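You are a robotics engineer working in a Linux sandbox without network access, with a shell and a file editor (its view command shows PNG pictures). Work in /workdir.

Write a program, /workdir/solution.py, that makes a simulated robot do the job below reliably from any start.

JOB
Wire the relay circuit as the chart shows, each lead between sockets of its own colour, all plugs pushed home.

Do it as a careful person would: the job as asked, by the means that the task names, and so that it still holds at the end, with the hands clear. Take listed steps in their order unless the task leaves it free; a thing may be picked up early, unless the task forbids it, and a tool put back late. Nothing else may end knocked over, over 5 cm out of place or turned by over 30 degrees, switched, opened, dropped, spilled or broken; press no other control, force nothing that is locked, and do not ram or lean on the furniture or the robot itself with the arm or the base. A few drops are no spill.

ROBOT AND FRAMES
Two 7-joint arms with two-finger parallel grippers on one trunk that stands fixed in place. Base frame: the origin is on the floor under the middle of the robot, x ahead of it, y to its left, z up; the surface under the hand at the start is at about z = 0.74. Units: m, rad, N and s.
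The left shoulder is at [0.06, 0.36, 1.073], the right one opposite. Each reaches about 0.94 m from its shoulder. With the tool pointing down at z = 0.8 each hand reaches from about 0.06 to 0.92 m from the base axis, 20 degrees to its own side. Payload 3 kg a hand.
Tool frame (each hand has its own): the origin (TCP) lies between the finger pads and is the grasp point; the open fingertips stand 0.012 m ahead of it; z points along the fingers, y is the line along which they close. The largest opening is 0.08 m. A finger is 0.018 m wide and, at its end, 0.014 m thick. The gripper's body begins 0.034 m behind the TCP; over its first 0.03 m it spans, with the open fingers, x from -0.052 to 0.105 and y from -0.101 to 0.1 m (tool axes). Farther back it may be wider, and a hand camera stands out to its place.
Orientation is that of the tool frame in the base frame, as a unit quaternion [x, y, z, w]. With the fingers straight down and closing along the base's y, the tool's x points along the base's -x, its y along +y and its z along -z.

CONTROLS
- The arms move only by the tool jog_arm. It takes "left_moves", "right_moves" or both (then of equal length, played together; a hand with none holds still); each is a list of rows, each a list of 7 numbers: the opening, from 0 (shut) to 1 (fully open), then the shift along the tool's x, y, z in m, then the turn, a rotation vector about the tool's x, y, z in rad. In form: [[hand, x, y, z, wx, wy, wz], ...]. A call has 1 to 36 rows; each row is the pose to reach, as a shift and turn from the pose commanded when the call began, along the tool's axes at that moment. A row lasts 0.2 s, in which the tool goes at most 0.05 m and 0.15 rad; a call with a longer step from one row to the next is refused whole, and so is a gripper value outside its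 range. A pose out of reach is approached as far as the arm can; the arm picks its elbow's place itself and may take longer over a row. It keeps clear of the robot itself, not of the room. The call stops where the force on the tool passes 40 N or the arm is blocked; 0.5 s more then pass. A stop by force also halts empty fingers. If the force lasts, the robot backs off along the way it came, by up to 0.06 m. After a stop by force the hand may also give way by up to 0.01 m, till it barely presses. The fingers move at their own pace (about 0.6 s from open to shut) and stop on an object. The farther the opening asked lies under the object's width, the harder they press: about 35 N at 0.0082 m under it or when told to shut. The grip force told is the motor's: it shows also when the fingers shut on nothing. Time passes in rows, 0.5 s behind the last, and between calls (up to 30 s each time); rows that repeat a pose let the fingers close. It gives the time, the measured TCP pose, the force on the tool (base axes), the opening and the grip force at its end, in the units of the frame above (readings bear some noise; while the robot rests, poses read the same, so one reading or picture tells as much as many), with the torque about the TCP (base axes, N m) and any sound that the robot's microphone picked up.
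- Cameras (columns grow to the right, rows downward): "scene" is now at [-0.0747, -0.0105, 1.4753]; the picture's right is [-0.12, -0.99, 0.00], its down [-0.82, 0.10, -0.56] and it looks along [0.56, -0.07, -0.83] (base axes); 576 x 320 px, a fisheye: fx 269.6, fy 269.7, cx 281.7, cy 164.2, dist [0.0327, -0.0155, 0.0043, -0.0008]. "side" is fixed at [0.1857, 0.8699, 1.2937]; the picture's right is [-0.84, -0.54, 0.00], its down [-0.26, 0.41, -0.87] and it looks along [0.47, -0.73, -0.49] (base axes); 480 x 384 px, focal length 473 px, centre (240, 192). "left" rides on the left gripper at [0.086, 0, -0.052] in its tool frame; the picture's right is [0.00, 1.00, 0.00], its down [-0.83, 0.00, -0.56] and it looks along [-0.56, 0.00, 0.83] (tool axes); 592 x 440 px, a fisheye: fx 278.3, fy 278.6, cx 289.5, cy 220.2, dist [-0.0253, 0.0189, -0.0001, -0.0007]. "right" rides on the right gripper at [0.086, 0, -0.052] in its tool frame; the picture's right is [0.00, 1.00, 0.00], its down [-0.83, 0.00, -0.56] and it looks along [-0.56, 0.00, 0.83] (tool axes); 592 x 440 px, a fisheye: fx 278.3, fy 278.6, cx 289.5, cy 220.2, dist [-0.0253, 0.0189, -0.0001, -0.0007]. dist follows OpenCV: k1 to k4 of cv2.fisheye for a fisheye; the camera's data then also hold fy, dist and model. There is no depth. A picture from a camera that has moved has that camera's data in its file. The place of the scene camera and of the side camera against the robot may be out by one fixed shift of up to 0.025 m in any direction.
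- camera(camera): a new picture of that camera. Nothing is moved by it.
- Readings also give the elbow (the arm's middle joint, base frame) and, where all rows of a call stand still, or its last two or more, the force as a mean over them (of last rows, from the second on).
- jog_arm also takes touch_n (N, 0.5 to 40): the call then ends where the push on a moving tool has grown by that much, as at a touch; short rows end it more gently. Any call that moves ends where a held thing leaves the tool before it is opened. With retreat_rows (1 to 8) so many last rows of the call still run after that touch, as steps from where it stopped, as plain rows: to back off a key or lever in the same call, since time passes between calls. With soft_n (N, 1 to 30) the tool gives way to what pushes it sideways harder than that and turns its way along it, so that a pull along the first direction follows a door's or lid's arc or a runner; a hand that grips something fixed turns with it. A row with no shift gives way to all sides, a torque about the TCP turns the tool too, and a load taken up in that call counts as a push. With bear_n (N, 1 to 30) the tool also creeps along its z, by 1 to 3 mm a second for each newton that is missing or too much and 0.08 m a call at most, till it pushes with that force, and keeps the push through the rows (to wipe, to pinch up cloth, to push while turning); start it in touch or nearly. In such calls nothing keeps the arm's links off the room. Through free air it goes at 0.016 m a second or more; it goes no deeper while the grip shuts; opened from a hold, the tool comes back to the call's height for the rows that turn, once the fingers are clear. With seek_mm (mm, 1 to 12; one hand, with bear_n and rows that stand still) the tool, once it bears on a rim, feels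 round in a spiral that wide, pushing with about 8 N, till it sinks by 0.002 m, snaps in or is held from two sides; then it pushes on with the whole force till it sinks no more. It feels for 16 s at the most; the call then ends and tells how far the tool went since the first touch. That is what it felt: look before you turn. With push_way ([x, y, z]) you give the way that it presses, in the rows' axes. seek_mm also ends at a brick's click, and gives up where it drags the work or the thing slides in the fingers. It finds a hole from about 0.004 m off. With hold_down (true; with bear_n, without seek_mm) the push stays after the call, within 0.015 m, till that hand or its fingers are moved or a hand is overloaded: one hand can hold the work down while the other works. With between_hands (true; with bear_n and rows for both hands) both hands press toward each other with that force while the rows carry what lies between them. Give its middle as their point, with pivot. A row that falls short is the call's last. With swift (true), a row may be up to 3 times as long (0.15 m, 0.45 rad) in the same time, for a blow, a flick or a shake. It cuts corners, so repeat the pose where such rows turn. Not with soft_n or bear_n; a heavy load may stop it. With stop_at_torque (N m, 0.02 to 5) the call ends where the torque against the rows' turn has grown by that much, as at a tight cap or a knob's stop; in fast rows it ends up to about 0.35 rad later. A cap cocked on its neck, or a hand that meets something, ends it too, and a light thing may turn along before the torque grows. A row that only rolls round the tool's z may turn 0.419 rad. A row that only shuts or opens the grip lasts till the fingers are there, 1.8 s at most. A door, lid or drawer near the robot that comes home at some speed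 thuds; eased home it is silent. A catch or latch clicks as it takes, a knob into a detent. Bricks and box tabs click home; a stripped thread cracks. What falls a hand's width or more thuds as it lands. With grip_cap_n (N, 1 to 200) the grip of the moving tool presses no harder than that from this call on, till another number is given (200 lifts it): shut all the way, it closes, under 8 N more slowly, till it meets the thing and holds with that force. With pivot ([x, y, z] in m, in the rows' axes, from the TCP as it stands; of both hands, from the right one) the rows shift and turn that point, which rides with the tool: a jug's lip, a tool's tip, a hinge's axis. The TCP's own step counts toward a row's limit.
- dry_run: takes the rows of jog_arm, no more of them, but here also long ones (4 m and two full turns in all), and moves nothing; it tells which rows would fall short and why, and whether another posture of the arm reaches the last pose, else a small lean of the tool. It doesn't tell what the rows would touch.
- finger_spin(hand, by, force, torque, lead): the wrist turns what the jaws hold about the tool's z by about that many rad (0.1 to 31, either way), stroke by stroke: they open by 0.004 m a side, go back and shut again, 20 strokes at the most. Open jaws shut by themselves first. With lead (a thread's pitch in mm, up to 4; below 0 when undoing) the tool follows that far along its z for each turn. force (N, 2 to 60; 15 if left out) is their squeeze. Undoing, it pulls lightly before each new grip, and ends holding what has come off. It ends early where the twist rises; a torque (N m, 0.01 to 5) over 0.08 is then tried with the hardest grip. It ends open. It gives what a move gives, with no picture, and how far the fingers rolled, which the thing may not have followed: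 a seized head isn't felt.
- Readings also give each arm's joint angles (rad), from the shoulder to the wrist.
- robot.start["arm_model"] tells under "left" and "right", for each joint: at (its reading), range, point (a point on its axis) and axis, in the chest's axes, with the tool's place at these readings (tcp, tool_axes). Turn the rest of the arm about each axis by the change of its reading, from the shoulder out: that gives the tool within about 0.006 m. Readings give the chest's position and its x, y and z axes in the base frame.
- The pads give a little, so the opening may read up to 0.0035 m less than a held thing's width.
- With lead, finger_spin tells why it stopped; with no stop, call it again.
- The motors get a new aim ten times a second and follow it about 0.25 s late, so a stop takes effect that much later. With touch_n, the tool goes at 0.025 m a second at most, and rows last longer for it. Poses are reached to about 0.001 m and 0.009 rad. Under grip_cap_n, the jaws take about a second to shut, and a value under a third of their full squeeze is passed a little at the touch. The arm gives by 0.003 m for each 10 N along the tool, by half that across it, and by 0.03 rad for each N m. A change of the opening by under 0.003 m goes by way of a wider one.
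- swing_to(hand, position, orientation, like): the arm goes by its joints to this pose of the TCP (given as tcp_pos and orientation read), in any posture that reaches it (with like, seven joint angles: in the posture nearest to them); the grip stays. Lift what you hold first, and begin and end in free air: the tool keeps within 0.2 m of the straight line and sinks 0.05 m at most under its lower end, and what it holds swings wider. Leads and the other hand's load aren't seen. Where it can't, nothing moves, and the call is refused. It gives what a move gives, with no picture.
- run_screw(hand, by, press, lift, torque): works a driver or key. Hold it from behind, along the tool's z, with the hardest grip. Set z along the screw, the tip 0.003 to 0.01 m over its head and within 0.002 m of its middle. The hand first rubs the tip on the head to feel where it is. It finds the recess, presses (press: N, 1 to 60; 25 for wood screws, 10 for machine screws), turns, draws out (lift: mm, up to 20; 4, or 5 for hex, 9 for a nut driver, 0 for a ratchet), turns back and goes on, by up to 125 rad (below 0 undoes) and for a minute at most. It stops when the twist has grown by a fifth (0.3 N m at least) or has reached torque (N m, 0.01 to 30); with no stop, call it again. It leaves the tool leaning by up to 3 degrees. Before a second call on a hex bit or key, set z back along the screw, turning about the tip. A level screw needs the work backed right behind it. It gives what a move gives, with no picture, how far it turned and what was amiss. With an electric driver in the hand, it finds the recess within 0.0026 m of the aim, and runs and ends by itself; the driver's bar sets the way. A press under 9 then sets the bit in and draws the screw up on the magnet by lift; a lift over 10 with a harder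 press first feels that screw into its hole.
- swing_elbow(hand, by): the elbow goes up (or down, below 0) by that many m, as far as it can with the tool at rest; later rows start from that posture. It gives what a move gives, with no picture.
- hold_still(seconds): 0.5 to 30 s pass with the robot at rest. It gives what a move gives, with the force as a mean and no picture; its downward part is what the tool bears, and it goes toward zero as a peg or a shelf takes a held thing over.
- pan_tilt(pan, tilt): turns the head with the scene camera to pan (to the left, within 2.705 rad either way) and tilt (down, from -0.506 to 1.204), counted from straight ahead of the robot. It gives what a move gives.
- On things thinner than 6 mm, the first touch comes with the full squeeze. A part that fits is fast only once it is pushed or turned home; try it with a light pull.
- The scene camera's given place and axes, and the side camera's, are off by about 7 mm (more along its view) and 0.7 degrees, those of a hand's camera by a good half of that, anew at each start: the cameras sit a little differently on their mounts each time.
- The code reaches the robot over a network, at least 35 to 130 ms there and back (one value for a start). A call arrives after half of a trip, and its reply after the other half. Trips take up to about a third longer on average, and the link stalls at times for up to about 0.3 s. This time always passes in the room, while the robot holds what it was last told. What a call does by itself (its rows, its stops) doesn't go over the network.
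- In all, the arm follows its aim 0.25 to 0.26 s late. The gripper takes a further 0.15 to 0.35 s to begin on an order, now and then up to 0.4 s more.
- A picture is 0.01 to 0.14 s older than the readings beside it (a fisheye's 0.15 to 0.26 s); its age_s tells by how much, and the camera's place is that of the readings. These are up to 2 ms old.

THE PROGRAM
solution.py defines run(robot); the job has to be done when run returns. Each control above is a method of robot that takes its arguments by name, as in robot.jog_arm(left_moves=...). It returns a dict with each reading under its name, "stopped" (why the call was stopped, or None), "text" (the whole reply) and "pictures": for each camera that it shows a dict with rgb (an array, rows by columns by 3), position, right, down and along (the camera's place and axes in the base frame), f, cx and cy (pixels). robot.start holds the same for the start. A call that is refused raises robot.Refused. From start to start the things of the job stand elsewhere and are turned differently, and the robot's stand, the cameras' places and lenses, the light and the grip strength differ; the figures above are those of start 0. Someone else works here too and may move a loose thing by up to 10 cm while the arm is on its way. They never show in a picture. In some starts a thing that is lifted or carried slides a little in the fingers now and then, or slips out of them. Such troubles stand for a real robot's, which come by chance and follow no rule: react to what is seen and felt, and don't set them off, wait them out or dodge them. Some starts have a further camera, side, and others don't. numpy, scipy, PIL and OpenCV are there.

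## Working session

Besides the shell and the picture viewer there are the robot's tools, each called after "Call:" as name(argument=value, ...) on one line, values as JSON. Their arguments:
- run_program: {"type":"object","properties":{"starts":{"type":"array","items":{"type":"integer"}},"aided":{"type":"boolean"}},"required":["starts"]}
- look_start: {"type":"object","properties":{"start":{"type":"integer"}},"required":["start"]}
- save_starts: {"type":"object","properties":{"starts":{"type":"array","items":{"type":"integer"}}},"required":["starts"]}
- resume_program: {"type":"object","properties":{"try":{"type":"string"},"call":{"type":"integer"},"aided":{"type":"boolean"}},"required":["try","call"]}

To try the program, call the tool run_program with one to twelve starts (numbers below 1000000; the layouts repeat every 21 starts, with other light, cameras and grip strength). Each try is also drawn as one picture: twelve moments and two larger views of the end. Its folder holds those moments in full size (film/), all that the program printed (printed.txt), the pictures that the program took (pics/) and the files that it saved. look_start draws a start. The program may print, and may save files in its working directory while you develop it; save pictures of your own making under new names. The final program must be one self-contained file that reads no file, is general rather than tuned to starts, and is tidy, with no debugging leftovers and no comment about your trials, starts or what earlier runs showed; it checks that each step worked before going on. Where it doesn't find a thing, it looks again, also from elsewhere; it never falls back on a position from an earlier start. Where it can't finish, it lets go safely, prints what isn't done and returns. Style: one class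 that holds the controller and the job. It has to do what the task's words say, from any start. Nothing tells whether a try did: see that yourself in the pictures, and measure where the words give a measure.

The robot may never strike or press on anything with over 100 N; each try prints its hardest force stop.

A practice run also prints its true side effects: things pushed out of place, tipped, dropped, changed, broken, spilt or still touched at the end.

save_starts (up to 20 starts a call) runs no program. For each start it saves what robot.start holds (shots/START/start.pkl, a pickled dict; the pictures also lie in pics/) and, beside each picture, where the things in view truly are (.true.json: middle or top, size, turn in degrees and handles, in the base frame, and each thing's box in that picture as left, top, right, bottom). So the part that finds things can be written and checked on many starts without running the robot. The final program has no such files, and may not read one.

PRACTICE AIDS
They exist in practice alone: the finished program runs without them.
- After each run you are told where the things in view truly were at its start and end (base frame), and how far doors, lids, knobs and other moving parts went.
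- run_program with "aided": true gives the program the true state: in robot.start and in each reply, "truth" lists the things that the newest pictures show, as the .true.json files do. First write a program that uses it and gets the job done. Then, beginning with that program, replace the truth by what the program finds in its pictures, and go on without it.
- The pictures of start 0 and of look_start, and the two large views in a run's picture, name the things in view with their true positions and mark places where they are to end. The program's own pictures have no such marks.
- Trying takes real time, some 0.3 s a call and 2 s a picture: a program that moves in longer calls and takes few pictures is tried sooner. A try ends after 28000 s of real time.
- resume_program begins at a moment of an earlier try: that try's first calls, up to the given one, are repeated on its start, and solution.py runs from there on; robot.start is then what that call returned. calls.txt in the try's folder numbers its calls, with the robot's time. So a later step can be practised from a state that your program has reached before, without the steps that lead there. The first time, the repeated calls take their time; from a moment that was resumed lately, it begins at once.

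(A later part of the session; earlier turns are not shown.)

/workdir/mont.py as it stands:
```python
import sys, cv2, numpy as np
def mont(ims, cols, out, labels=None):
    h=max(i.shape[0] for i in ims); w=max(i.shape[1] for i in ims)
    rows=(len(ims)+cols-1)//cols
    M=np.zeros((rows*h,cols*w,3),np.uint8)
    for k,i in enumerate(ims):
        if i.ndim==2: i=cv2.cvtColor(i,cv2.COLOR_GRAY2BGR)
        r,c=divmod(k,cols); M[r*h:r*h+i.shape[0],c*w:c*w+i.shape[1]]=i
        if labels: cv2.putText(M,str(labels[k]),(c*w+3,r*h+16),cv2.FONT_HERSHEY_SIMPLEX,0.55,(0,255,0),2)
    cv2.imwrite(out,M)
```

View /workdir/v/a.png

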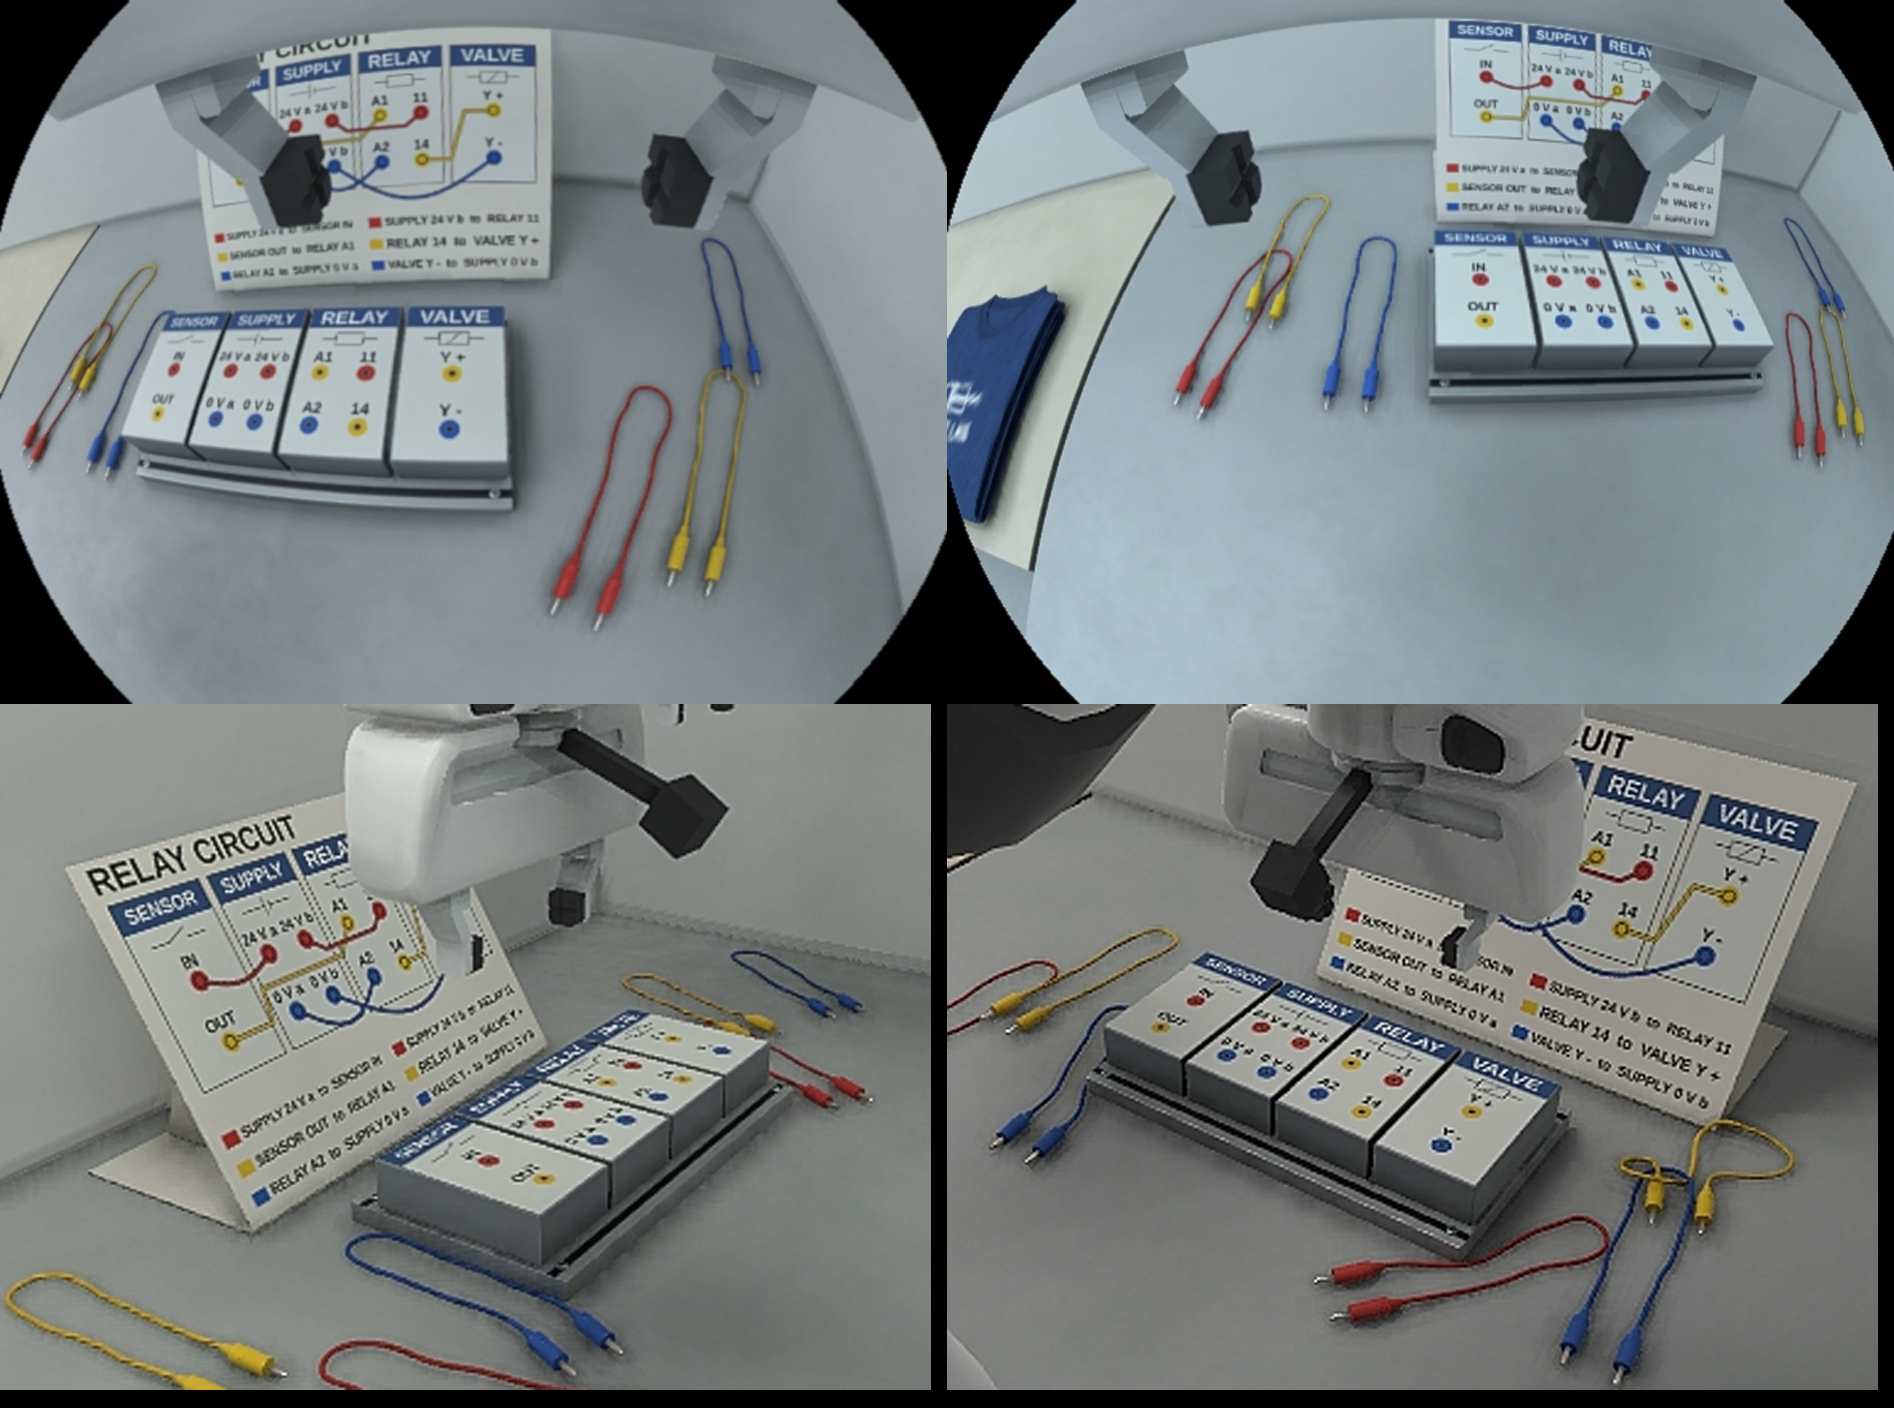

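```bash
cd /workdir; python3 -c "
import json,glob,pickle,numpy as np
names=set()
for s in range(21):
    seen={}
    for f in glob.glob(f'shots/{s}/pics/*.true.json'):
        for t in json.load(open(f))['things']:
            names.add(t['name'])
            seen[(t['name'],tuple(t['centre']))]=t
    d=pickle.load(open(f'shots/{s}/start.pkl','rb'))
    print(s,'L',d['left_tcp_pos'],'R',d['right_tcp_pos'],d['chest position'],d['head pan, tilt'], np.round(d['pictures']['left']['f'],1))
    print('   ',' '.join(f\"{k[0][0]}({k[1][0]:.2f},{k[1][1]:.2f},{k[1][2]:.3f},{t['yaw']:.0f})\" for k,t in sorted(seen.items(),key=lambda a:-a[0][1][1]) if 'plug' in k[0]))
print(names)
"

```

```text
0 L [0.4648, 0.2634, 1.0581] R [0.5657, -0.0987, 1.0578] [-0.0001, -0.0001, 1.073] [-0.117, 0.972] 278.3
    r(0.59,0.52,0.746,81) r(0.57,0.48,0.746,75) y(0.69,0.46,0.747,89) y(0.68,0.43,0.746,85) b(0.59,0.35,0.746,86) b(0.58,0.32,0.746,86) r(0.51,-0.16,0.746,65) r(0.49,-0.20,0.746,65) y(0.52,-0.26,0.746,67) y(0.51,-0.30,0.746,67)
1 L [0.5244, 0.3221, 1.0524] R [0.6726, -0.1448, 1.096] [-0.0002, -0.0001, 1.0733] [-0.4, 1.031] 278.3
    y(0.69,0.42,0.746,92) y(0.69,0.38,0.746,92) r(0.46,0.32,0.746,103) r(0.47,0.28,0.746,103) b(0.54,0.27,0.746,69) b(0.53,0.23,0.746,69) r(0.55,-0.19,0.746,62) r(0.53,-0.22,0.746,62) y(0.68,-0.29,0.747,68) y(0.67,-0.32,0.746,68)
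2 L [0.5176, 0.2954, 1.0158] R [0.4923, -0.2023, 1.0337] [-0.0001, 0.0001, 1.0729] [0.372, 0.442] 278.3
    r(0.61,0.49,0.746,125) r(0.64,0.46,0.746,125) y(0.52,0.26,0.746,67) y(0.50,0.23,0.746,67) b(0.46,0.15,0.746,113) b(0.47,0.12,0.746,113) r(0.58,-0.21,0.746,82) r(0.58,-0.25,0.746,82) y(0.68,-0.31,0.747,-101) y(0.69,-0.34,0.749,-72)
3 L [0.5003, 0.2698, 1.0776] R [0.5689, -0.1577, 1.0727] [-0.0001, -0.0, 1.073] [-0.065, 0.763] 278.3
    r(0.57,0.46,0.746,75) r(0.56,0.42,0.746,75) y(0.53,0.31,0.746,73) y(0.52,0.28,0.746,74) b(0.55,0.18,0.746,55) b(0.53,0.15,0.746,55) r(0.54,-0.09,0.746,117) r(0.56,-0.12,0.746,117) y(0.63,-0.25,0.746,101) y(0.64,-0.29,0.746,101)
4 L [0.5636, 0.1622, 1.0878] R [0.4721, -0.245, 1.0463] [-0.0, 0.0, 1.0731] [-0.098, 0.881] 278.3
    r(0.48,0.35,0.746,90) r(0.48,0.31,0.746,90) y(0.49,0.23,0.746,88) y(0.48,0.20,0.746,88) b(0.45,0.13,0.746,121) b(0.47,0.10,0.746,121) r(0.51,-0.18,0.746,90) r(0.51,-0.22,0.746,90) y(0.48,-0.34,0.746,94) y(0.48,-0.37,0.746,94)
5 L [0.5911, 0.2007, 1.0261] R [0.5591, -0.2597, 1.0926] [0.0, 0.0, 1.0731] [-0.063, 0.775] 278.3
    r(0.50,0.39,0.746,101) r(0.50,0.37,0.746,97) y(0.49,0.27,0.746,126) b(0.69,0.25,0.746,75) y(0.51,0.24,0.746,130) b(0.68,0.22,0.746,75) r(0.70,-0.25,0.746,102) r(0.70,-0.29,0.746,102) y(0.53,-0.33,0.746,113) y(0.54,-0.36,0.746,113)
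6 L [0.6316, 0.1736, 1.0488] R [0.5449, -0.2442, 1.0291] [0.0, -0.0, 1.0729] [-0.112, 0.887] 278.3
    r(0.70,0.37,0.746,72) r(0.69,0.33,0.746,72) y(0.50,0.26,0.746,112) y(0.51,0.22,0.746,112) b(0.53,0.11,0.746,59) b(0.51,0.08,0.746,59) r(0.68,-0.31,0.746,80) r(0.67,-0.35,0.746,80) y(0.55,-0.35,0.746,79) y(0.54,-0.38,0.746,79)
7 L [0.5627, 0.2822, 1.0418] R [0.5494, -0.2455, 1.0111] [0.0001, 0.0001, 1.073] [0.094, 0.937] 278.3
    r(0.52,0.41,0.746,56) r(0.50,0.38,0.746,56) y(0.72,0.26,0.746,97) y(0.72,0.22,0.746,97) b(0.48,0.14,0.746,124) b(0.50,0.11,0.746,124) r(0.45,-0.18,0.747,68) r(0.46,-0.22,0.747,64) y(0.47,-0.29,0.746,108) y(0.50,-0.34,0.746,132)
8 L [0.6327, 0.2862, 1.0425] R [0.4732, -0.2289, 1.0295] [-0.0001, -0.0, 1.0731] [-0.209, 0.794] 278.3
    y(0.68,0.32,0.747,127) r(0.50,0.29,0.746,102) y(0.70,0.29,0.746,127) r(0.51,0.26,0.746,102) b(0.68,0.23,0.746,96) b(0.69,0.19,0.746,96) r(0.62,-0.26,0.746,93) r(0.62,-0.30,0.746,93) y(0.51,-0.32,0.746,90) y(0.51,-0.36,0.746,90)
9 L [0.6133, 0.2043, 1.0739] R [0.5982, -0.35, 1.0344] [-0.0001, -0.0, 1.0728] [-0.072, 0.639] 278.3
    r(0.66,0.39,0.746,124) r(0.68,0.35,0.746,124) y(0.49,0.22,0.746,110) y(0.51,0.19,0.746,110) b(0.52,0.08,0.746,91) b(0.52,0.04,0.746,91) r(0.52,-0.26,0.746,78) r(0.51,-0.29,0.746,78) y(0.68,-0.40,0.746,111) y(0.69,-0.44,0.746,111)
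10 L [0.5011, 0.1621, 1.0458] R [0.628, -0.2214, 1.023] [-0.0001, 0.0001, 1.073] [-0.199, 0.752] 278.3
    r(0.69,0.34,0.746,127) r(0.72,0.31,0.746,127) y(0.52,0.24,0.746,79) y(0.51,0.20,0.746,79) b(0.63,0.20,0.746,63) b(0.61,0.16,0.746,63) r(0.45,-0.20,0.746,117) r(0.47,-0.24,0.746,118) y(0.64,-0.39,0.746,87) y(0.64,-0.43,0.746,87)
11 L [0.6125, 0.2075, 1.0906] R [0.4845, -0.2396, 1.0722] [0.0, 0.0, 1.073] [-0.304, 0.911] 278.3
    r(0.50,0.33,0.746,77) r(0.49,0.29,0.746,77) y(0.62,0.26,0.746,84) y(0.61,0.23,0.746,84) b(0.49,0.12,0.746,96) b(0.49,0.08,0.746,96) r(0.51,-0.21,0.746,51) r(0.48,-0.24,0.746,51) y(0.71,-0.37,0.747,107) y(0.72,-0.41,0.746,105)
12 L [0.4711, 0.3129, 1.0566] R [0.6072, -0.161, 1.0876] [0.0, -0.0001, 1.0731] [-0.162, 0.757] 278.3
    r(0.51,0.50,0.746,100) r(0.53,0.47,0.746,98) y(0.47,0.40,0.746,115) y(0.49,0.36,0.746,118) b(0.57,0.36,0.746,126) b(0.60,0.33,0.746,126) r(0.49,-0.06,0.746,125) r(0.51,-0.09,0.746,125) y(0.50,-0.22,0.746,102) y(0.51,-0.26,0.746,102)
13 L [0.6345, 0.2748, 1.0944] R [0.4732, -0.2446, 1.018] [0.0, 0.0, 1.0729] [0.185, 1.03] 278.3
    y(0.63,0.32,0.746,118) y(0.65,0.29,0.746,118) r(0.45,0.28,0.746,123) r(0.47,0.25,0.746,123) b(0.64,0.23,0.746,93) b(0.65,0.19,0.746,93) r(0.68,-0.28,0.746,85) y(0.58,-0.31,0.746,68) r(0.68,-0.32,0.746,85) y(0.57,-0.35,0.746,68)
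14 L [0.5013, 0.2624, 1.1057] R [0.6473, -0.2037, 1.1031] [0.0, 0.0001, 1.0729] [0.072, 0.852] 278.3
    r(0.65,0.47,0.746,120) r(0.67,0.44,0.746,120) b(0.69,0.30,0.746,58) y(0.59,0.28,0.746,93) b(0.67,0.27,0.747,58) y(0.59,0.24,0.746,93) r(0.57,-0.09,0.746,81) r(0.56,-0.13,0.746,81) y(0.70,-0.28,0.746,85) y(0.69,-0.32,0.746,85)
15 L [0.4725, 0.2338, 1.0346] R [0.5766, -0.1637, 1.0759] [-0.0, 0.0001, 1.073] [0.047, 0.881] 278.3
    r(0.54,0.52,0.746,86) r(0.54,0.48,0.746,86) b(0.61,0.34,0.746,118) b(0.63,0.30,0.746,118) y(0.47,0.27,0.746,63) y(0.46,0.24,0.746,63) r(0.52,-0.07,0.746,95) r(0.52,-0.11,0.746,95) y(0.53,-0.22,0.746,83) y(0.53,-0.26,0.746,83)
16 L [0.5392, 0.3864, 1.0681] R [0.6517, -0.188, 1.03] [0.0, -0.0, 1.0727] [-0.267, 1.03] 278.3
    r(0.64,0.49,0.746,73) r(0.62,0.46,0.746,73) y(0.52,0.43,0.746,115) y(0.54,0.40,0.746,115) b(0.53,0.34,0.746,91) b(0.53,0.30,0.746,91) r(0.55,-0.15,0.746,97) r(0.56,-0.19,0.746,97) y(0.50,-0.23,0.746,77) y(0.49,-0.27,0.746,77)
17 L [0.52, 0.2271, 1.1058] R [0.5768, -0.284, 1.0394] [0.0, -0.0, 1.0732] [0.222, 0.674] 278.3
    r(0.68,0.38,0.746,117) r(0.70,0.34,0.746,117) y(0.53,0.29,0.746,93) y(0.53,0.26,0.746,93) b(0.66,0.19,0.746,91) b(0.66,0.15,0.746,91) r(0.51,-0.31,0.746,123) r(0.53,-0.34,0.746,123) y(0.64,-0.39,0.746,129) y(0.67,-0.42,0.746,129)
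18 L [0.5418, 0.3051, 1.0762] R [0.5871, -0.2771, 1.1082] [-0.0001, -0.0001, 1.0731] [0.091, 0.866] 278.3
    r(0.51,0.45,0.746,118) r(0.53,0.41,0.746,118) y(0.52,0.29,0.746,82) y(0.51,0.25,0.746,82) b(0.54,0.16,0.746,89) b(0.54,0.12,0.746,89) r(0.54,-0.08,0.746,55) r(0.52,-0.11,0.746,55) y(0.52,-0.19,0.746,95) y(0.52,-0.23,0.746,95)
19 L [0.5432, 0.203, 1.0074] R [0.5216, -0.2049, 1.0362] [-0.0002, 0.0, 1.0731] [-0.187, 0.949] 278.3
    y(0.69,0.34,0.746,89) r(0.53,0.30,0.746,104) y(0.69,0.30,0.746,89) r(0.54,0.26,0.746,104) b(0.65,0.23,0.746,89) b(0.65,0.19,0.746,89) r(0.54,-0.16,0.746,107) r(0.56,-0.20,0.746,107) y(0.71,-0.32,0.747,68) y(0.69,-0.36,0.746,69)
20 L [0.4913, 0.1646, 1.0427] R [0.482, -0.2067, 1.0769] [-0.0, -0.0002, 1.0731] [0.012, 0.77] 278.3
    r(0.53,0.36,0.746,70) r(0.52,0.33,0.746,70) y(0.60,0.32,0.746,87) y(0.60,0.28,0.746,87) b(0.48,0.20,0.746,121) b(0.50,0.17,0.746,121) r(0.49,-0.13,0.746,65) r(0.47,-0.16,0.746,65) y(0.49,-0.32,0.746,60) y(0.47,-0.35,0.746,60)
{'blue plug', 'yellow lead', 'yellow plug', 'red plug', 'red lead', 'blue lead'}
```

```bash
cd /workdir; cat > lib0.py <<'E'
import numpy as np, cv2, pickle, time
from scipy.spatial.transform import Rotation as Rot
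np.set_printoptions(precision=4, suppress=True, linewidth=160)
DOWN = np.diag([-1.0, 1.0, -1.0])
def rv(v): return Rot.from_rotvec(v).as_matrix()
def tool(yaw=0, tilt=0, roll=0):
    return rv([0,0,np.radians(yaw)]) @ rv([0,-np.radians(tilt),0]) @ rv([np.radians(roll),0,0]) @ DOWN
class Dev:
    def __init__(s, robot):
        s.r=robot; s.st=dict(robot.start); s.n=0
        s.grip={h:(1.0 if s.st[h+'_opening']>0.075 else (0.0 if s.st[h+'_grasp_force']>3 else s.st[h+'_opening']/0.08)) for h in('left','right')}
        s.shots=[]
    def up(s,rep):
        s.st.update(rep); return rep
    def pose(s,h):
        return np.array(s.st[h+'_tcp_pos']), Rot.from_quat(s.st[h+'_orientation']).as_matrix()
    def rows(s,h,way,step=0.04,turn=0.13):
        p0,R0=s.pose(h); p,R=p0,R0; out=[]
        for (q,Q) in way:
            q=np.array(q,float); Q=R if Q is None else Q
            w=Rot.from_matrix(R.T@Q).as_rotvec()
            n=max(1,int(np.ceil(max(np.linalg.norm(q-p)/step,np.linalg.norm(w)/turn))))
            for k in range(1,n+1): out.append((p+(q-p)*k/n,R@rv(w*k/n)))
            p,R=q,Q
        return out
    def go(s,h,p,R=None,via=(),step=0.04,turn=0.13,grip=None,**kw):
        if grip is not None: s.grip[h]=grip
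        P=s.rows(h,list(via)+[(p,R)],step,turn)
        while P:
            part,P=P[:36 if turn*36<3 else 22],P[36 if turn*36<3 else 22:]
            p0,R0=s.pose(h)
            rows=[[s.grip[h]]+list(R0.T@(q-p0))+list(Rot.from_matrix(R0.T@Q).as_rotvec()) for q,Q in part]
            t=time.time()
            rep=s.up(s.r.jog_arm(**{h+'_moves':[[float(x) for x in r] for r in rows]},**kw))
            print('go',h,len(rows),'t',rep['time'],'real %.1f'%(time.time()-t),'at',rep[h+'_tcp_pos'],'err %.4f'%np.linalg.norm(s.pose(h)[0]-part[-1][0]),'rot %.3f'%Rot.from_matrix(s.pose(h)[1].T@part[-1][1]).magnitude(),'F',rep[h+'_wrist_force'],'op',rep[h+'_opening'],rep[h+'_grasp_force'],rep['stopped'], list(rep.get('pictures',{})))
            if rep['stopped']: break
        return rep
    def hand(s,h,g,n=1,**kw):
        s.grip[h]=g
        rep=s.up(s.r.jog_arm(**{h+'_moves':[[g,0,0,0,0,0,0]]*n},**kw))
        print('hand',h,g,rep['time'],rep[h+'_opening'],rep[h+'_grasp_force'],rep[h+'_wrist_force'],rep['stopped'])
        return rep
    def shot(s,c,tag=''):
        t=time.time()
        rep=s.up(s.r.camera(camera=c)); pic=rep['pictures'][c]
        d=dict(pic); d['cam']=c; d['tag']=tag; d['truth']=rep.get('truth')
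        for h in('left','right'): d[h+'_pose']=s.pose(h)
        s.shots.append(d); print('shot',len(s.shots)-1,c,tag,'real %.1f'%(time.time()-t))
        return d
    def save(s): pickle.dump(s.shots,open('shots.pkl','wb'))
    def look(s,h,target,dist,yaw=0,pitch=0,**kw):
        """camera looks at target from dist; pitch = camera axis from vertical"""
        R=tool(yaw,pitch-34.3)
        along=R@np.array([-0.564,0,0.826])
        c=np.array(target)-dist*along
        return s.go(h,c-R@np.array([0.086,0,-0.052]),R,**kw)
E
cat > e1.py <<'E'
def run(robot):
    d=Dev(robot)
    B=[0.68,0.06,0.79]
    d.go('left',[0.45,0.42,1.05],tool())
    for yaw,pitch,dist in [(0,34,0.3),(0,10,0.25),(0,10,0.17),(35,34,0.22),(-35,34,0.22),(0,55,0.25),(70,34,0.25)]:
        rep=d.look('right',B,dist,yaw,pitch)
        d.shot('right')
    print(rep['text'])
    d.look('right',[0.50,-0.18,0.746],0.13,-25,34); d.shot('right')
    d.look('right',[0.50,-0.18,0.746],0.2,0,10); d.shot('right')
    d.go('right',[0.45,-0.05,0.95],tool(0,0),grip=0.16)
    d.look('left',[0.45,-0.05,0.98],0.25,-90,85); d.shot('left')
    rep=d.shot('scene')
    d.save()
E
cat lib0.py e1.py > solution.py
```

```text
(no output)
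```

Call:
run_program(starts=[0], aided=true)

```text
start 0: the program ran to its end; ended at 24 s after 23 calls; force stops 0; side effects: none; picture: runs/003_start0/film.png
truly, at the start (base frame, m): red lead middle [0.697, 0.469, 0.743]; red plug middle [0.586, 0.516, 0.746], turned 81.0 degrees; red plug middle [0.571, 0.481, 0.746], turned 75.0 degrees; yellow lead middle [0.809, 0.432, 0.744]; yellow plug middle [0.693, 0.46, 0.747], turned 89.0 degrees; yellow plug middle [0.68, 0.427, 0.746], turned 85.0 degrees; blue lead middle [0.709, 0.326, 0.743]; blue plug middle [0.588, 0.354, 0.746], turned 86.0 degrees; blue plug middle [0.585, 0.316, 0.746], turned 86.0 degrees; red lead middle [0.609, -0.23, 0.743]; red plug middle [0.506, -0.161, 0.746], turned 65.0 degrees; red plug middle [0.49, -0.196, 0.746], turned 65.0 degrees; yellow lead middle [0.626, -0.326, 0.743]; yellow plug middle [0.52, -0.261, 0.746], turned 67.0 degrees; yellow plug middle [0.505, -0.296, 0.746], turned 67.0 degrees; blue lead middle [0.837, -0.405, 0.743]
truly, at the end (base frame, m): red lead middle [0.697, 0.469, 0.743]; red plug middle [0.586, 0.516, 0.746], turned 81.0 degrees; red plug middle [0.571, 0.481, 0.746], turned 75.0 degrees; yellow lead middle [0.809, 0.432, 0.744]; yellow plug middle [0.693, 0.46, 0.747], turned 89.0 degrees; yellow plug middle [0.68, 0.427, 0.746], turned 85.0 degrees; blue lead middle [0.709, 0.326, 0.743]; blue plug middle [0.588, 0.354, 0.746], turned 86.0 degrees; blue plug middle [0.585, 0.316, 0.746], turned 86.0 degrees; red lead middle [0.609, -0.23, 0.743]; red plug middle [0.506, -0.161, 0.746], turned 65.0 degrees; red plug middle [0.49, -0.196, 0.746], turned 65.0 degrees; yellow lead middle [0.626, -0.326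, 0.743]; yellow plug middle [0.52, -0.261, 0.746], turned 67.0 degrees; yellow plug middle [0.505, -0.296, 0.746], turned 67.0 degrees; blue lead middle [0.837, -0.405, 0.743]
go left 4 t 1.4 real 1.2 at [0.4472, 0.4202, 1.0503] err 0.0028 rot 0.004 F [0.0, -0.4, 0.0] op 0.0801 0.1 None []
go right 5 t 3.0 real 1.4 at [0.597, 0.0598, 0.987] err 0.0011 rot 0.004 F [0.2, -0.3, 0.2] op 0.0801 0.0 None []
shot 0 right  real 2.7
go right 4 t 4.7 real 1.7 at [0.6705, 0.0598, 0.9604] err 0.0240 rot 0.101 F [-0.3, -0.2, -1.1] op 0.0801 0.1 None []
shot 1 right  real 2.2
go right 3 t 5.5 real 0.8 at [0.6714, 0.0585, 0.9518] err 0.0851 rot 0.093 F [-0.3, -0.1, -0.3] op 0.0801 0.1 None []
shot 2 right  real 2.8
go right 6 t 7.4 real 1.6 at [0.6498, 0.0413, 0.9182] err 0.0033 rot 0.007 F [-0.1, -0.5, -0.5] op 0.0801 0.1 None []
shot 3 right  real 2.5
go right 10 t 10.1 real 2.0 at [0.6502, 0.0822, 0.919] err 0.0014 rot 0.007 F [0.1, 0.5, 0.6] op 0.0801 0.0 None []
shot 4 right  real 2.3
go right 6 t 11.9 real 1.6 at [0.5741, 0.0618, 0.9177] err 0.0032 rot 0.014 F [0.3, 0.7, -0.4] op 0.0801 0.0 None []
shot 5 right  real 2.9
go right 10 t 14.5 real 2.2 at [0.6609, 0.0054, 0.942] err 0.0046 rot 0.006 F [-0.4, -0.1, -0.4] op 0.0801 0.1 None []
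shot 6 right  real 2.2
time: 14.5
left_tcp_pos: [0.4473, 0.4206, 1.0501]
left_orientation: [0.0, 1.0, 0.0, 0.0]
left_wrist_force: [-0.2, 0.2, 0.1]
left_torque: [0.02, 0.03, 0.03]
left_opening: 0.0801
left_grasp_force: 0.1
left_joint angles: [-0.059, -0.456, -0.093, 2.59, -0.049, 1.007, -0.115]
left_elbow: [-0.0052, 0.3644, 1.392]
right_tcp_pos: [0.6609, 0.0054, 0.942]
right_orientation: [-0.572, 0.82, 0.001, -0.002]
right_wrist_force: [-0.4, -0.1, -0.4]
right_torque: [0.02, -0.02, -0.02]
right_opening: 0.0801
right_grasp_force: 0.1
right_joint angles: [0.288, 0.632, 0.325, 1.527, -0.222, 1.023, -0.548]
right_elbow: [0.2934, -0.2639, 1.2808]
right joints allow a turn about the tool's z of: [2.793, -3.316]
chest position: [-0.0001, 0.0, 1.073]
chest axes: [[1.0, 0.0, 0.0], [0.0, 1.0, -0.0001], [0.0, 0.0001, 1.0]]
head pan, tilt: [-0.117, 0.972]
go right 13 t 17.7 real 2.6 at [0.5119, -0.1847, 0.8034] err 0.0022 rot 0.009 F [0.2, -0.8, -0.2] op 0.0801 0.1 None []
shot 7 right  real 2.8
go right 5 t 19.3 real 1.4 at [0.5215, -0.1797, 0.8617] err 0.0017 rot 0.007 F [0.7, 0.0, 0.0] op 0.0801 0.1 None []
shot 8 right  real 2.4
go right 5 t 20.9 real 1.4 at [0.4539, -0.0498, 0.9481] err 0.0043 rot 0.006 F [-0.1, -0.2, -0.7] op 0.0134 0.1 None []
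go left 14 t 24.3 real 2.9 at [0.4508, 0.1029, 1.0371] err 0.0025 rot 0.006 F [0.3, 0.3, 0.2] op 0.0801 0.1 None []
shot 9 left  real 3.4
shot 10 scene  real 1.9
```

```bash
cd /workdir; ls -R runs/003_start0 | head -70; cat runs/003_start0/calls.txt | cut -c1-250 | head -30; python3 -c "
from mont import *
import pickle
S=pickle.load(open('runs/003_start0/shots.pkl','rb'))
mont([cv2.rotate(s['rgb'][:,:,::-1],cv2.ROTATE_180) for s in S[:9]],3,'v/a.png',range(9))
cv2.imwrite('v/b.png',cv2.resize(cv2.rotate(S[9]['rgb'][:,:,::-1],cv2.ROTATE_180),None,fx=2,fy=2,interpolation=cv2.INTER_CUBIC))
"
```

```text
runs/003_start0:
calls.txt
film
film.png
pics
printed.txt
shots.pkl
solution.py

runs/003_start0/film:
00_0s.png
01_6s.png
02_6s.png
03_12s.png
04_12s.png
05_18s.png
06_18s.png
07_24s.png
08_24s.png
09_24s.png
10_24s.png
11_24s.png

runs/003_start0/pics:
000_left.json
000_left.png
000_right.json
000_right.png
000_scene.json
000_scene.png
000_side.json
000_side.png
003_right.json
003_right.png
005_right.json
005_right.png
008_right.json
008_right.png
010_right.json
010_right.png
012_right.json
012_right.png
015_right.json
015_right.png
017_right.json
017_right.png
020_right.json
020_right.png
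022_right.json
022_right.png
026_left.json
026_left.png
027_scene.json
027_scene.png
1 1.4 s jog_arm
2 3.0 s jog_arm
3 3.0 s camera
4 4.7 s jog_arm
5 4.8 s camera
6 5.5 s jog_arm
7 5.6 s camera
8 7.4 s jog_arm
9 7.5 s camera
10 10.1 s jog_arm
11 10.1 s camera
12 11.9 s jog_arm
13 11.9 s camera
14 14.5 s jog_arm
15 14.6 s camera
16 17.7 s jog_arm
17 17.8 s camera
18 19.3 s jog_arm
19 19.4 s camera
20 20.9 s jog_arm
21 24.3 s jog_arm
22 24.4 s camera
23 24.4 s camera
```

View /workdir/v/a.png

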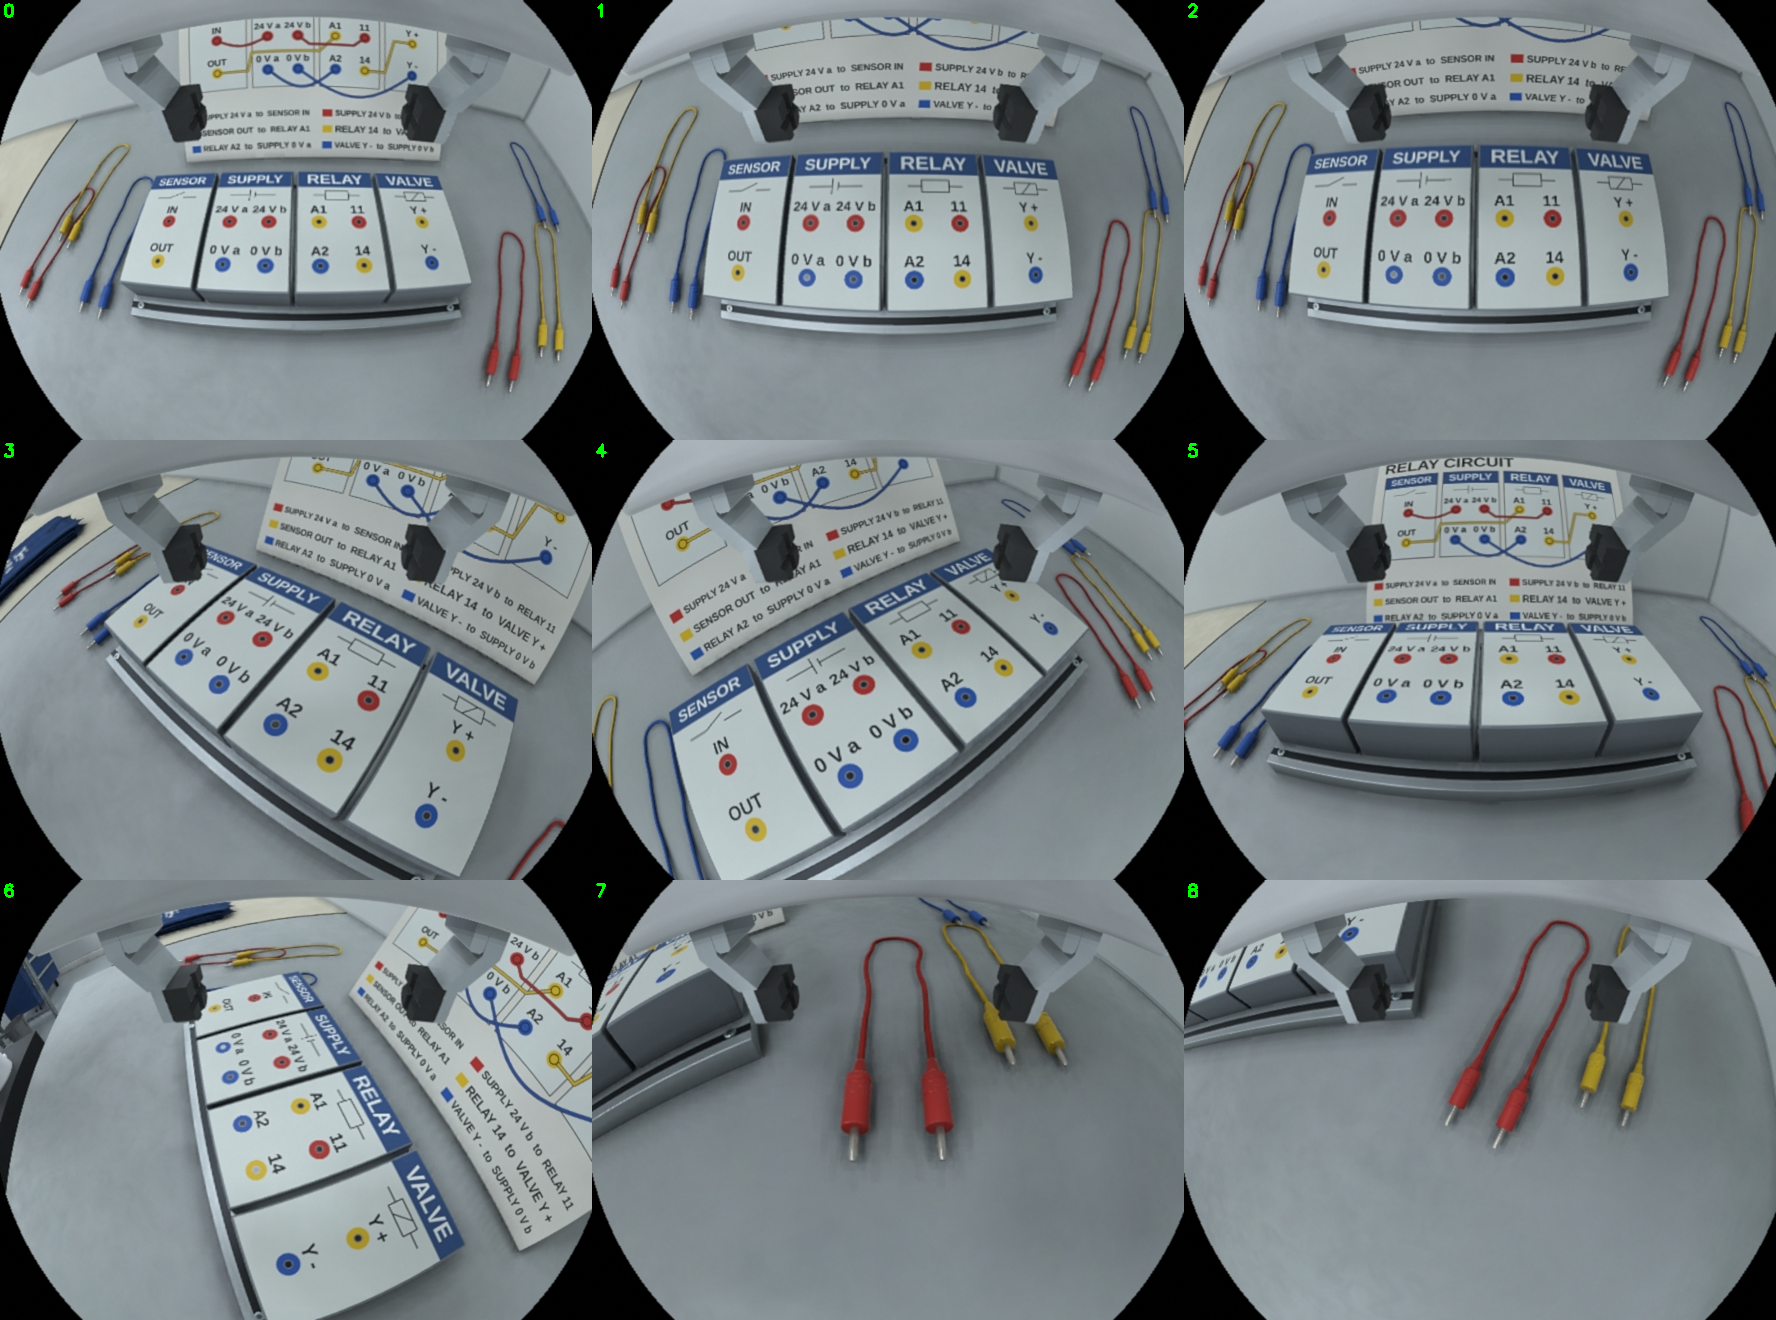

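View /workdir/v/b.png

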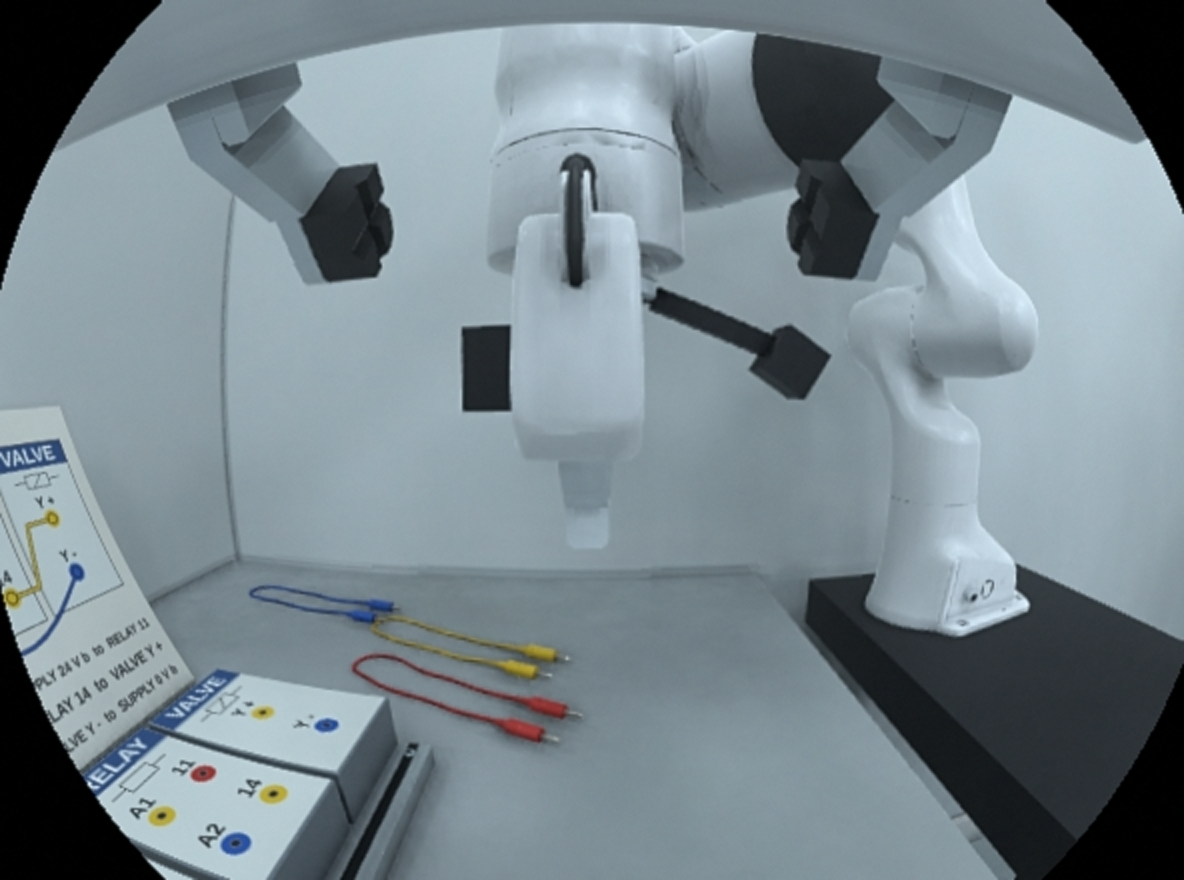

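```bash
cd /workdir; cat > geo.py <<'E'
import numpy as np, cv2
from scipy.spatial.transform import Rotation as Rot
np.set_printoptions(precision=4, suppress=True, linewidth=160)
def camR(p): 
    R=np.array([p['right'],p['down'],p['along']]).T
    u,_,v=np.linalg.svd(R); return u@v
def project(p,X,C=None,R=None):
    C=np.array(p['position']) if C is None else C; R=camR(p) if R is None else R
    q=(np.atleast_2d(X)-C)@R
    if 'dist' not in p: return np.c_[q[:,0]/q[:,2]*p['f']+p['cx'],q[:,1]/q[:,2]*p['f']+p['cy']]
    r=np.hypot(q[:,0],q[:,1])+1e-12; t=np.arctan2(r,q[:,2]); k=p['dist']
    td=t*(1+k[0]*t**2+k[1]*t**4+k[2]*t**6+k[3]*t**8)
    return np.c_[p['f']*td*q[:,0]/r+p['cx'],p['fy']*td*q[:,1]/r+p['cy']]
def rays(p,uv,R=None):
    R=camR(p) if R is None else R
    uv=np.atleast_2d(uv).astype(float)
    if 'dist' not in p:
        d=np.c_[(uv[:,0]-p['cx'])/p['f'],(uv[:,1]-p['cy'])/p['f'],np.ones(len(uv))]; return (d/np.linalg.norm(d,axis=1)[:,None])@R.T
    x=(uv[:,0]-p['cx'])/p['f']; y=(uv[:,1]-p['cy'])/p['fy']; td=np.hypot(x,y)+1e-12; t=td.copy(); k=p['dist']
    for _ in range(8): t=td/(1+k[0]*t**2+k[1]*t**4+k[2]*t**6+k[3]*t**8)
    return np.c_[np.sin(t)*x/td,np.sin(t)*y/td,np.cos(t)]@R.T
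def onplane(p,uv,z):
    d=rays(p,uv); C=np.array(p['position']); return C+d*((z-C[2])/d[:,2])[:,None]
def tri(obs):
    A=np.zeros((3,3)); b=np.zeros(3)
    for p,uv in obs:
        d=rays(p,uv)[0]; M=np.eye(3)-np.outer(d,d); A+=M; b+=M@p['position']
    return np.linalg.solve(A,b)
E
cat > a1.py <<'E'
from geo import *
import pickle
from scipy.optimize import least_squares
S=pickle.load(open('runs/003_start0/shots.pkl','rb'))
# rough pixel coords in rotated montage for view 0 and 5
v0=[(168,221),(229,221),(268,221),(319,222),(359,221),(421,221),(157,261),(222,264),(265,265),(320,266),(364,265),(432,262)]
v3=[(177,589),(226,617),(262,639),(318,671),(368,700),(455,750),(141,621),(184,657),(219,684),(275,725),(329,760),(426,816)]
v4=[(727,764),(812,714),(863,684),(921,650),(961,626),(1012,595),(755,829),(850,776),(905,740),(965,697),(1003,667),(1050,628)]
un=lambda u,ox,oy:(591-(u[0]-ox),439-(u[1]-oy))
X=np.array([tri([(S[0],un(a,0,0)),(S[3],un(b,0,440)),(S[4],un(c,592,440))]) for a,b,c in zip(v0,v3,v4)])
print(X)
def centre(s,Xk):
    uv=project(s,Xk)[0]
    ring=project(s,Xk+0.0115*np.c_[np.cos(np.linspace(0,6.28,24)),np.sin(np.linspace(0,6.28,24)),np.zeros(24)])
    m=np.zeros(s['rgb'].shape[:2],np.uint8); cv2.fillPoly(m,[np.round(ring).astype(np.int32)],1)
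    f=s['rgb'].astype(float); w=np.median(f[m>0][np.argsort(f[m>0].min(1))[-int(m.sum()*.3):]],0)
    g=f/w; ch=g.max(2)-g.min(2); th=np.percentile(ch[m>0],92)*0.5
    b=((ch>th)&(m>0)).astype(np.uint8)
    cs,_=cv2.findContours(b,cv2.RETR_EXTERNAL,cv2.CHAIN_APPROX_NONE); c=max(cs,key=cv2.contourArea)
    fill=np.zeros_like(m); cv2.drawContours(fill,[c],-1,1,-1)
    inner=cv2.erode(fill,np.ones((3,3)))>0; outer=cv2.dilate(fill,np.ones((3,3)))>0
    W=np.where(inner,1,np.clip(ch/(2*th),0,1)*outer); yy,xx=np.nonzero(W); ww=W[yy,xx]
    P=onplane(s,np.c_[xx,yy],Xk[2]); 
    area=np.linalg.norm(np.cross(onplane(s,np.c_[xx+1,yy],Xk[2])-P,onplane(s,np.c_[xx,yy+1],Xk[2])-P),axis=1)
    return project(s,(P*(ww*area)[:,None]).sum(0)/(ww*area).sum())[0], np.sqrt((ww*area).sum()/np.pi)
obs=[]
for i in range(7):
    for k in range(12):
        if (i,k) in[(6,0),(6,6),(3,0)]: continue
        uv,r=centre(S[i],X[k]); obs.append((i,k,uv,r))
print('radius',np.median([o[3] for o in obs]))
def res(x,mode):
    P=x[:36].reshape(12,3); out=[]
    for i,k,uv,_ in obs:
        s=dict(S[i]); R=camR(s); C=s['position']+R@x[36:39]; R=R@Rot.from_rotvec(x[39:42]).as_matrix()
        if mode>1: s['f']=s['f']*(1+x[42]); s['fy']=s['fy']*(1+x[42]); s['cx']=s['cx']+x[43]*100; s['cy']=s['cy']+x[44]*100
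        out+=list(project(s,P[k],C,R)[0]-uv)
    return np.r_[out,x[36:]*(1e5 if mode==0 else 1)]
for mode in(0,1,2):
    r=least_squares(res,np.r_[X.ravel(),np.zeros(9)],args=(mode,),loss='soft_l1',f_scale=0.5)
    e=r.fun[:-9].reshape(-1,2); print(mode,'rms',np.sqrt((e**2).mean()),r.x[36:])
    print([np.round(e[[o[0]==i for o in obs]].mean(0),2).tolist() for i in range(7)])
    P=r.x[:36].reshape(12,3); print(P.mean(0)); 
    if mode==1: print(P-P.mean(0))
for s in S[:9]:
    p,R=s['right_pose']; print(R.T@(s['position']-p), Rot.from_matrix(R.T@camR(s)).as_rotvec(), s['age_s'])
E
python3 a1.py
```

```text
[[ 0.672   0.2124  0.7971]
 [ 0.6723  0.1377  0.7974]
 [ 0.6716  0.0953  0.7982]
 [ 0.6716  0.0426  0.7978]
 [ 0.6707  0.0006  0.8001]
 [ 0.6707 -0.0717  0.8005]
 [ 0.6222  0.2135  0.795 ]
 [ 0.6213  0.1378  0.7975]
 [ 0.6212  0.0953  0.7983]
 [ 0.6207  0.0428  0.7987]
 [ 0.6208  0.0007  0.7994]
 [ 0.621  -0.0732  0.7989]]
radius 0.008007083221205812
0 rms 0.9875953558314917 [ 0.  0. -0. -0.  0. -0.  0.  0.  0.]
[[0.33, -0.12], [0.85, 2.12], [-0.02, 0.32], [0.16, -0.19], [-0.29, 0.71], [-0.09, -0.14], [2.74, -0.42]]
[0.6459 0.0692 0.7993]
1 rms 0.5757744874861499 [-0.0004  0.0021 -0.0037  0.0009  0.007  -0.001   0.      0.      0.    ]
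[[-0.11, -0.24], [0.59, 1.44], [-0.25, -0.42], [-0.49, 0.21], [0.15, -0.29], [-0.24, 0.07], [0.84, -0.06]]
[0.6464 0.0704 0.8012]
[[ 0.0258  0.1443 -0.002 ]
 [ 0.0254  0.0689 -0.0007]
 [ 0.0252  0.0261 -0.    ]
 [ 0.0252 -0.0266  0.0004]
 [ 0.0254 -0.069   0.0004]
 [ 0.0259 -0.1429  0.0001]
 [-0.0258  0.1436 -0.001 ]
 [-0.0256  0.0686 -0.0001]
 [-0.0256  0.0258  0.0004]
 [-0.0255 -0.0268  0.0008]
 [-0.0253 -0.0691  0.001 ]
 [-0.0249 -0.143   0.0006]]
2 rms 0.571814108334251 [-0.0001  0.0015 -0.0035  0.0437  0.0162 -0.0001 -0.0123  0.0282 -0.119 ]
[[-0.08, -0.17], [0.58, 1.44], [-0.28, -0.47], [-0.46, 0.17], [0.14, -0.23], [-0.24, 0.07], [0.82, -0.05]]
[0.6461 0.0706 0.8013]
[ 0.0862  0.0004 -0.0519] [-0.4705 -0.4696  1.5163] 0.174
[ 0.0861  0.0005 -0.0517] [-0.4675 -0.4717  1.5185] 0.177
[ 0.0861  0.0006 -0.0517] [-0.4678 -0.4721  1.5182] 0.19
[ 0.0865  0.0003 -0.0516] [-0.4685 -0.4694  1.5142] 0.184
[ 0.0864  0.0006 -0.052 ] [-0.4702 -0.47    1.5176] 0.181
[ 0.0863  0.0004 -0.052 ] [-0.4679 -0.4698  1.5188] 0.175
[ 0.086   0.0002 -0.0521] [-0.4648 -0.4706  1.5182] 0.181
[ 0.0859  0.0004 -0.0517] [-0.4685 -0.4694  1.5189] 0.17
[ 0.0861  0.0002 -0.0519] [-0.4687 -0.4695  1.5186] 0.196
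```

```bash
cd /workdir; cat >> lib0.py <<'E'
    def wait(s,t=0.5): return s.up(s.r.hold_still(seconds=t))
def plugs(d,col):
    out=[t for t in d['truth'] if t['name']==col+' plug'] if isinstance(d['truth'],list) else [t for t in d['truth']['things'] if t['name']==col+' plug']
    return out
E
cat > e2.py <<'E'
def run(robot):
    d=Dev(robot)
    print(type(robot.start['truth']), str(robot.start['truth'])[:300])
    c=np.array([0.506,-0.161,0.746]); a=np.radians(155); u=np.array([np.cos(a),np.sin(a),0])
    g=c-0.002*u
    R=tool(-25)
    d.go('right',[g[0],g[1],0.80],R,grip=0.33)
    d.go('right',[g[0],g[1],0.765],R)
    d.go('right',[g[0],g[1],0.745],R,touch_n=3,step=0.003)
    p,_=d.pose('right')
    d.go('right',p+[0,0,0.001],R)
    d.hand('right',0)
    d.wait()
    d.shot('right')
    d.go('right',[g[0],g[1],0.85],R,step=0.02)
    d.shot('right')
    d.look('left',[0.45,-0.1,0.9],0.42,-75,80)
    d.wait()
    d.shot('left')
    d.go('right',[0.45,-0.1,1.0],tool(0),step=0.02)
    d.shot('left')
    d.go('right',[0.42,-0.1,1.22],tool(0),step=0.02)
    for k in range(4):
        s=d.shot('left'); print(d.st['time'],plugs(s,'red'))
        d.wait(0.5+k*0.3)
    d.shot('side')
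    d.save()
E
cat lib0.py e2.py > solution.py
```

```text
(no output)
```

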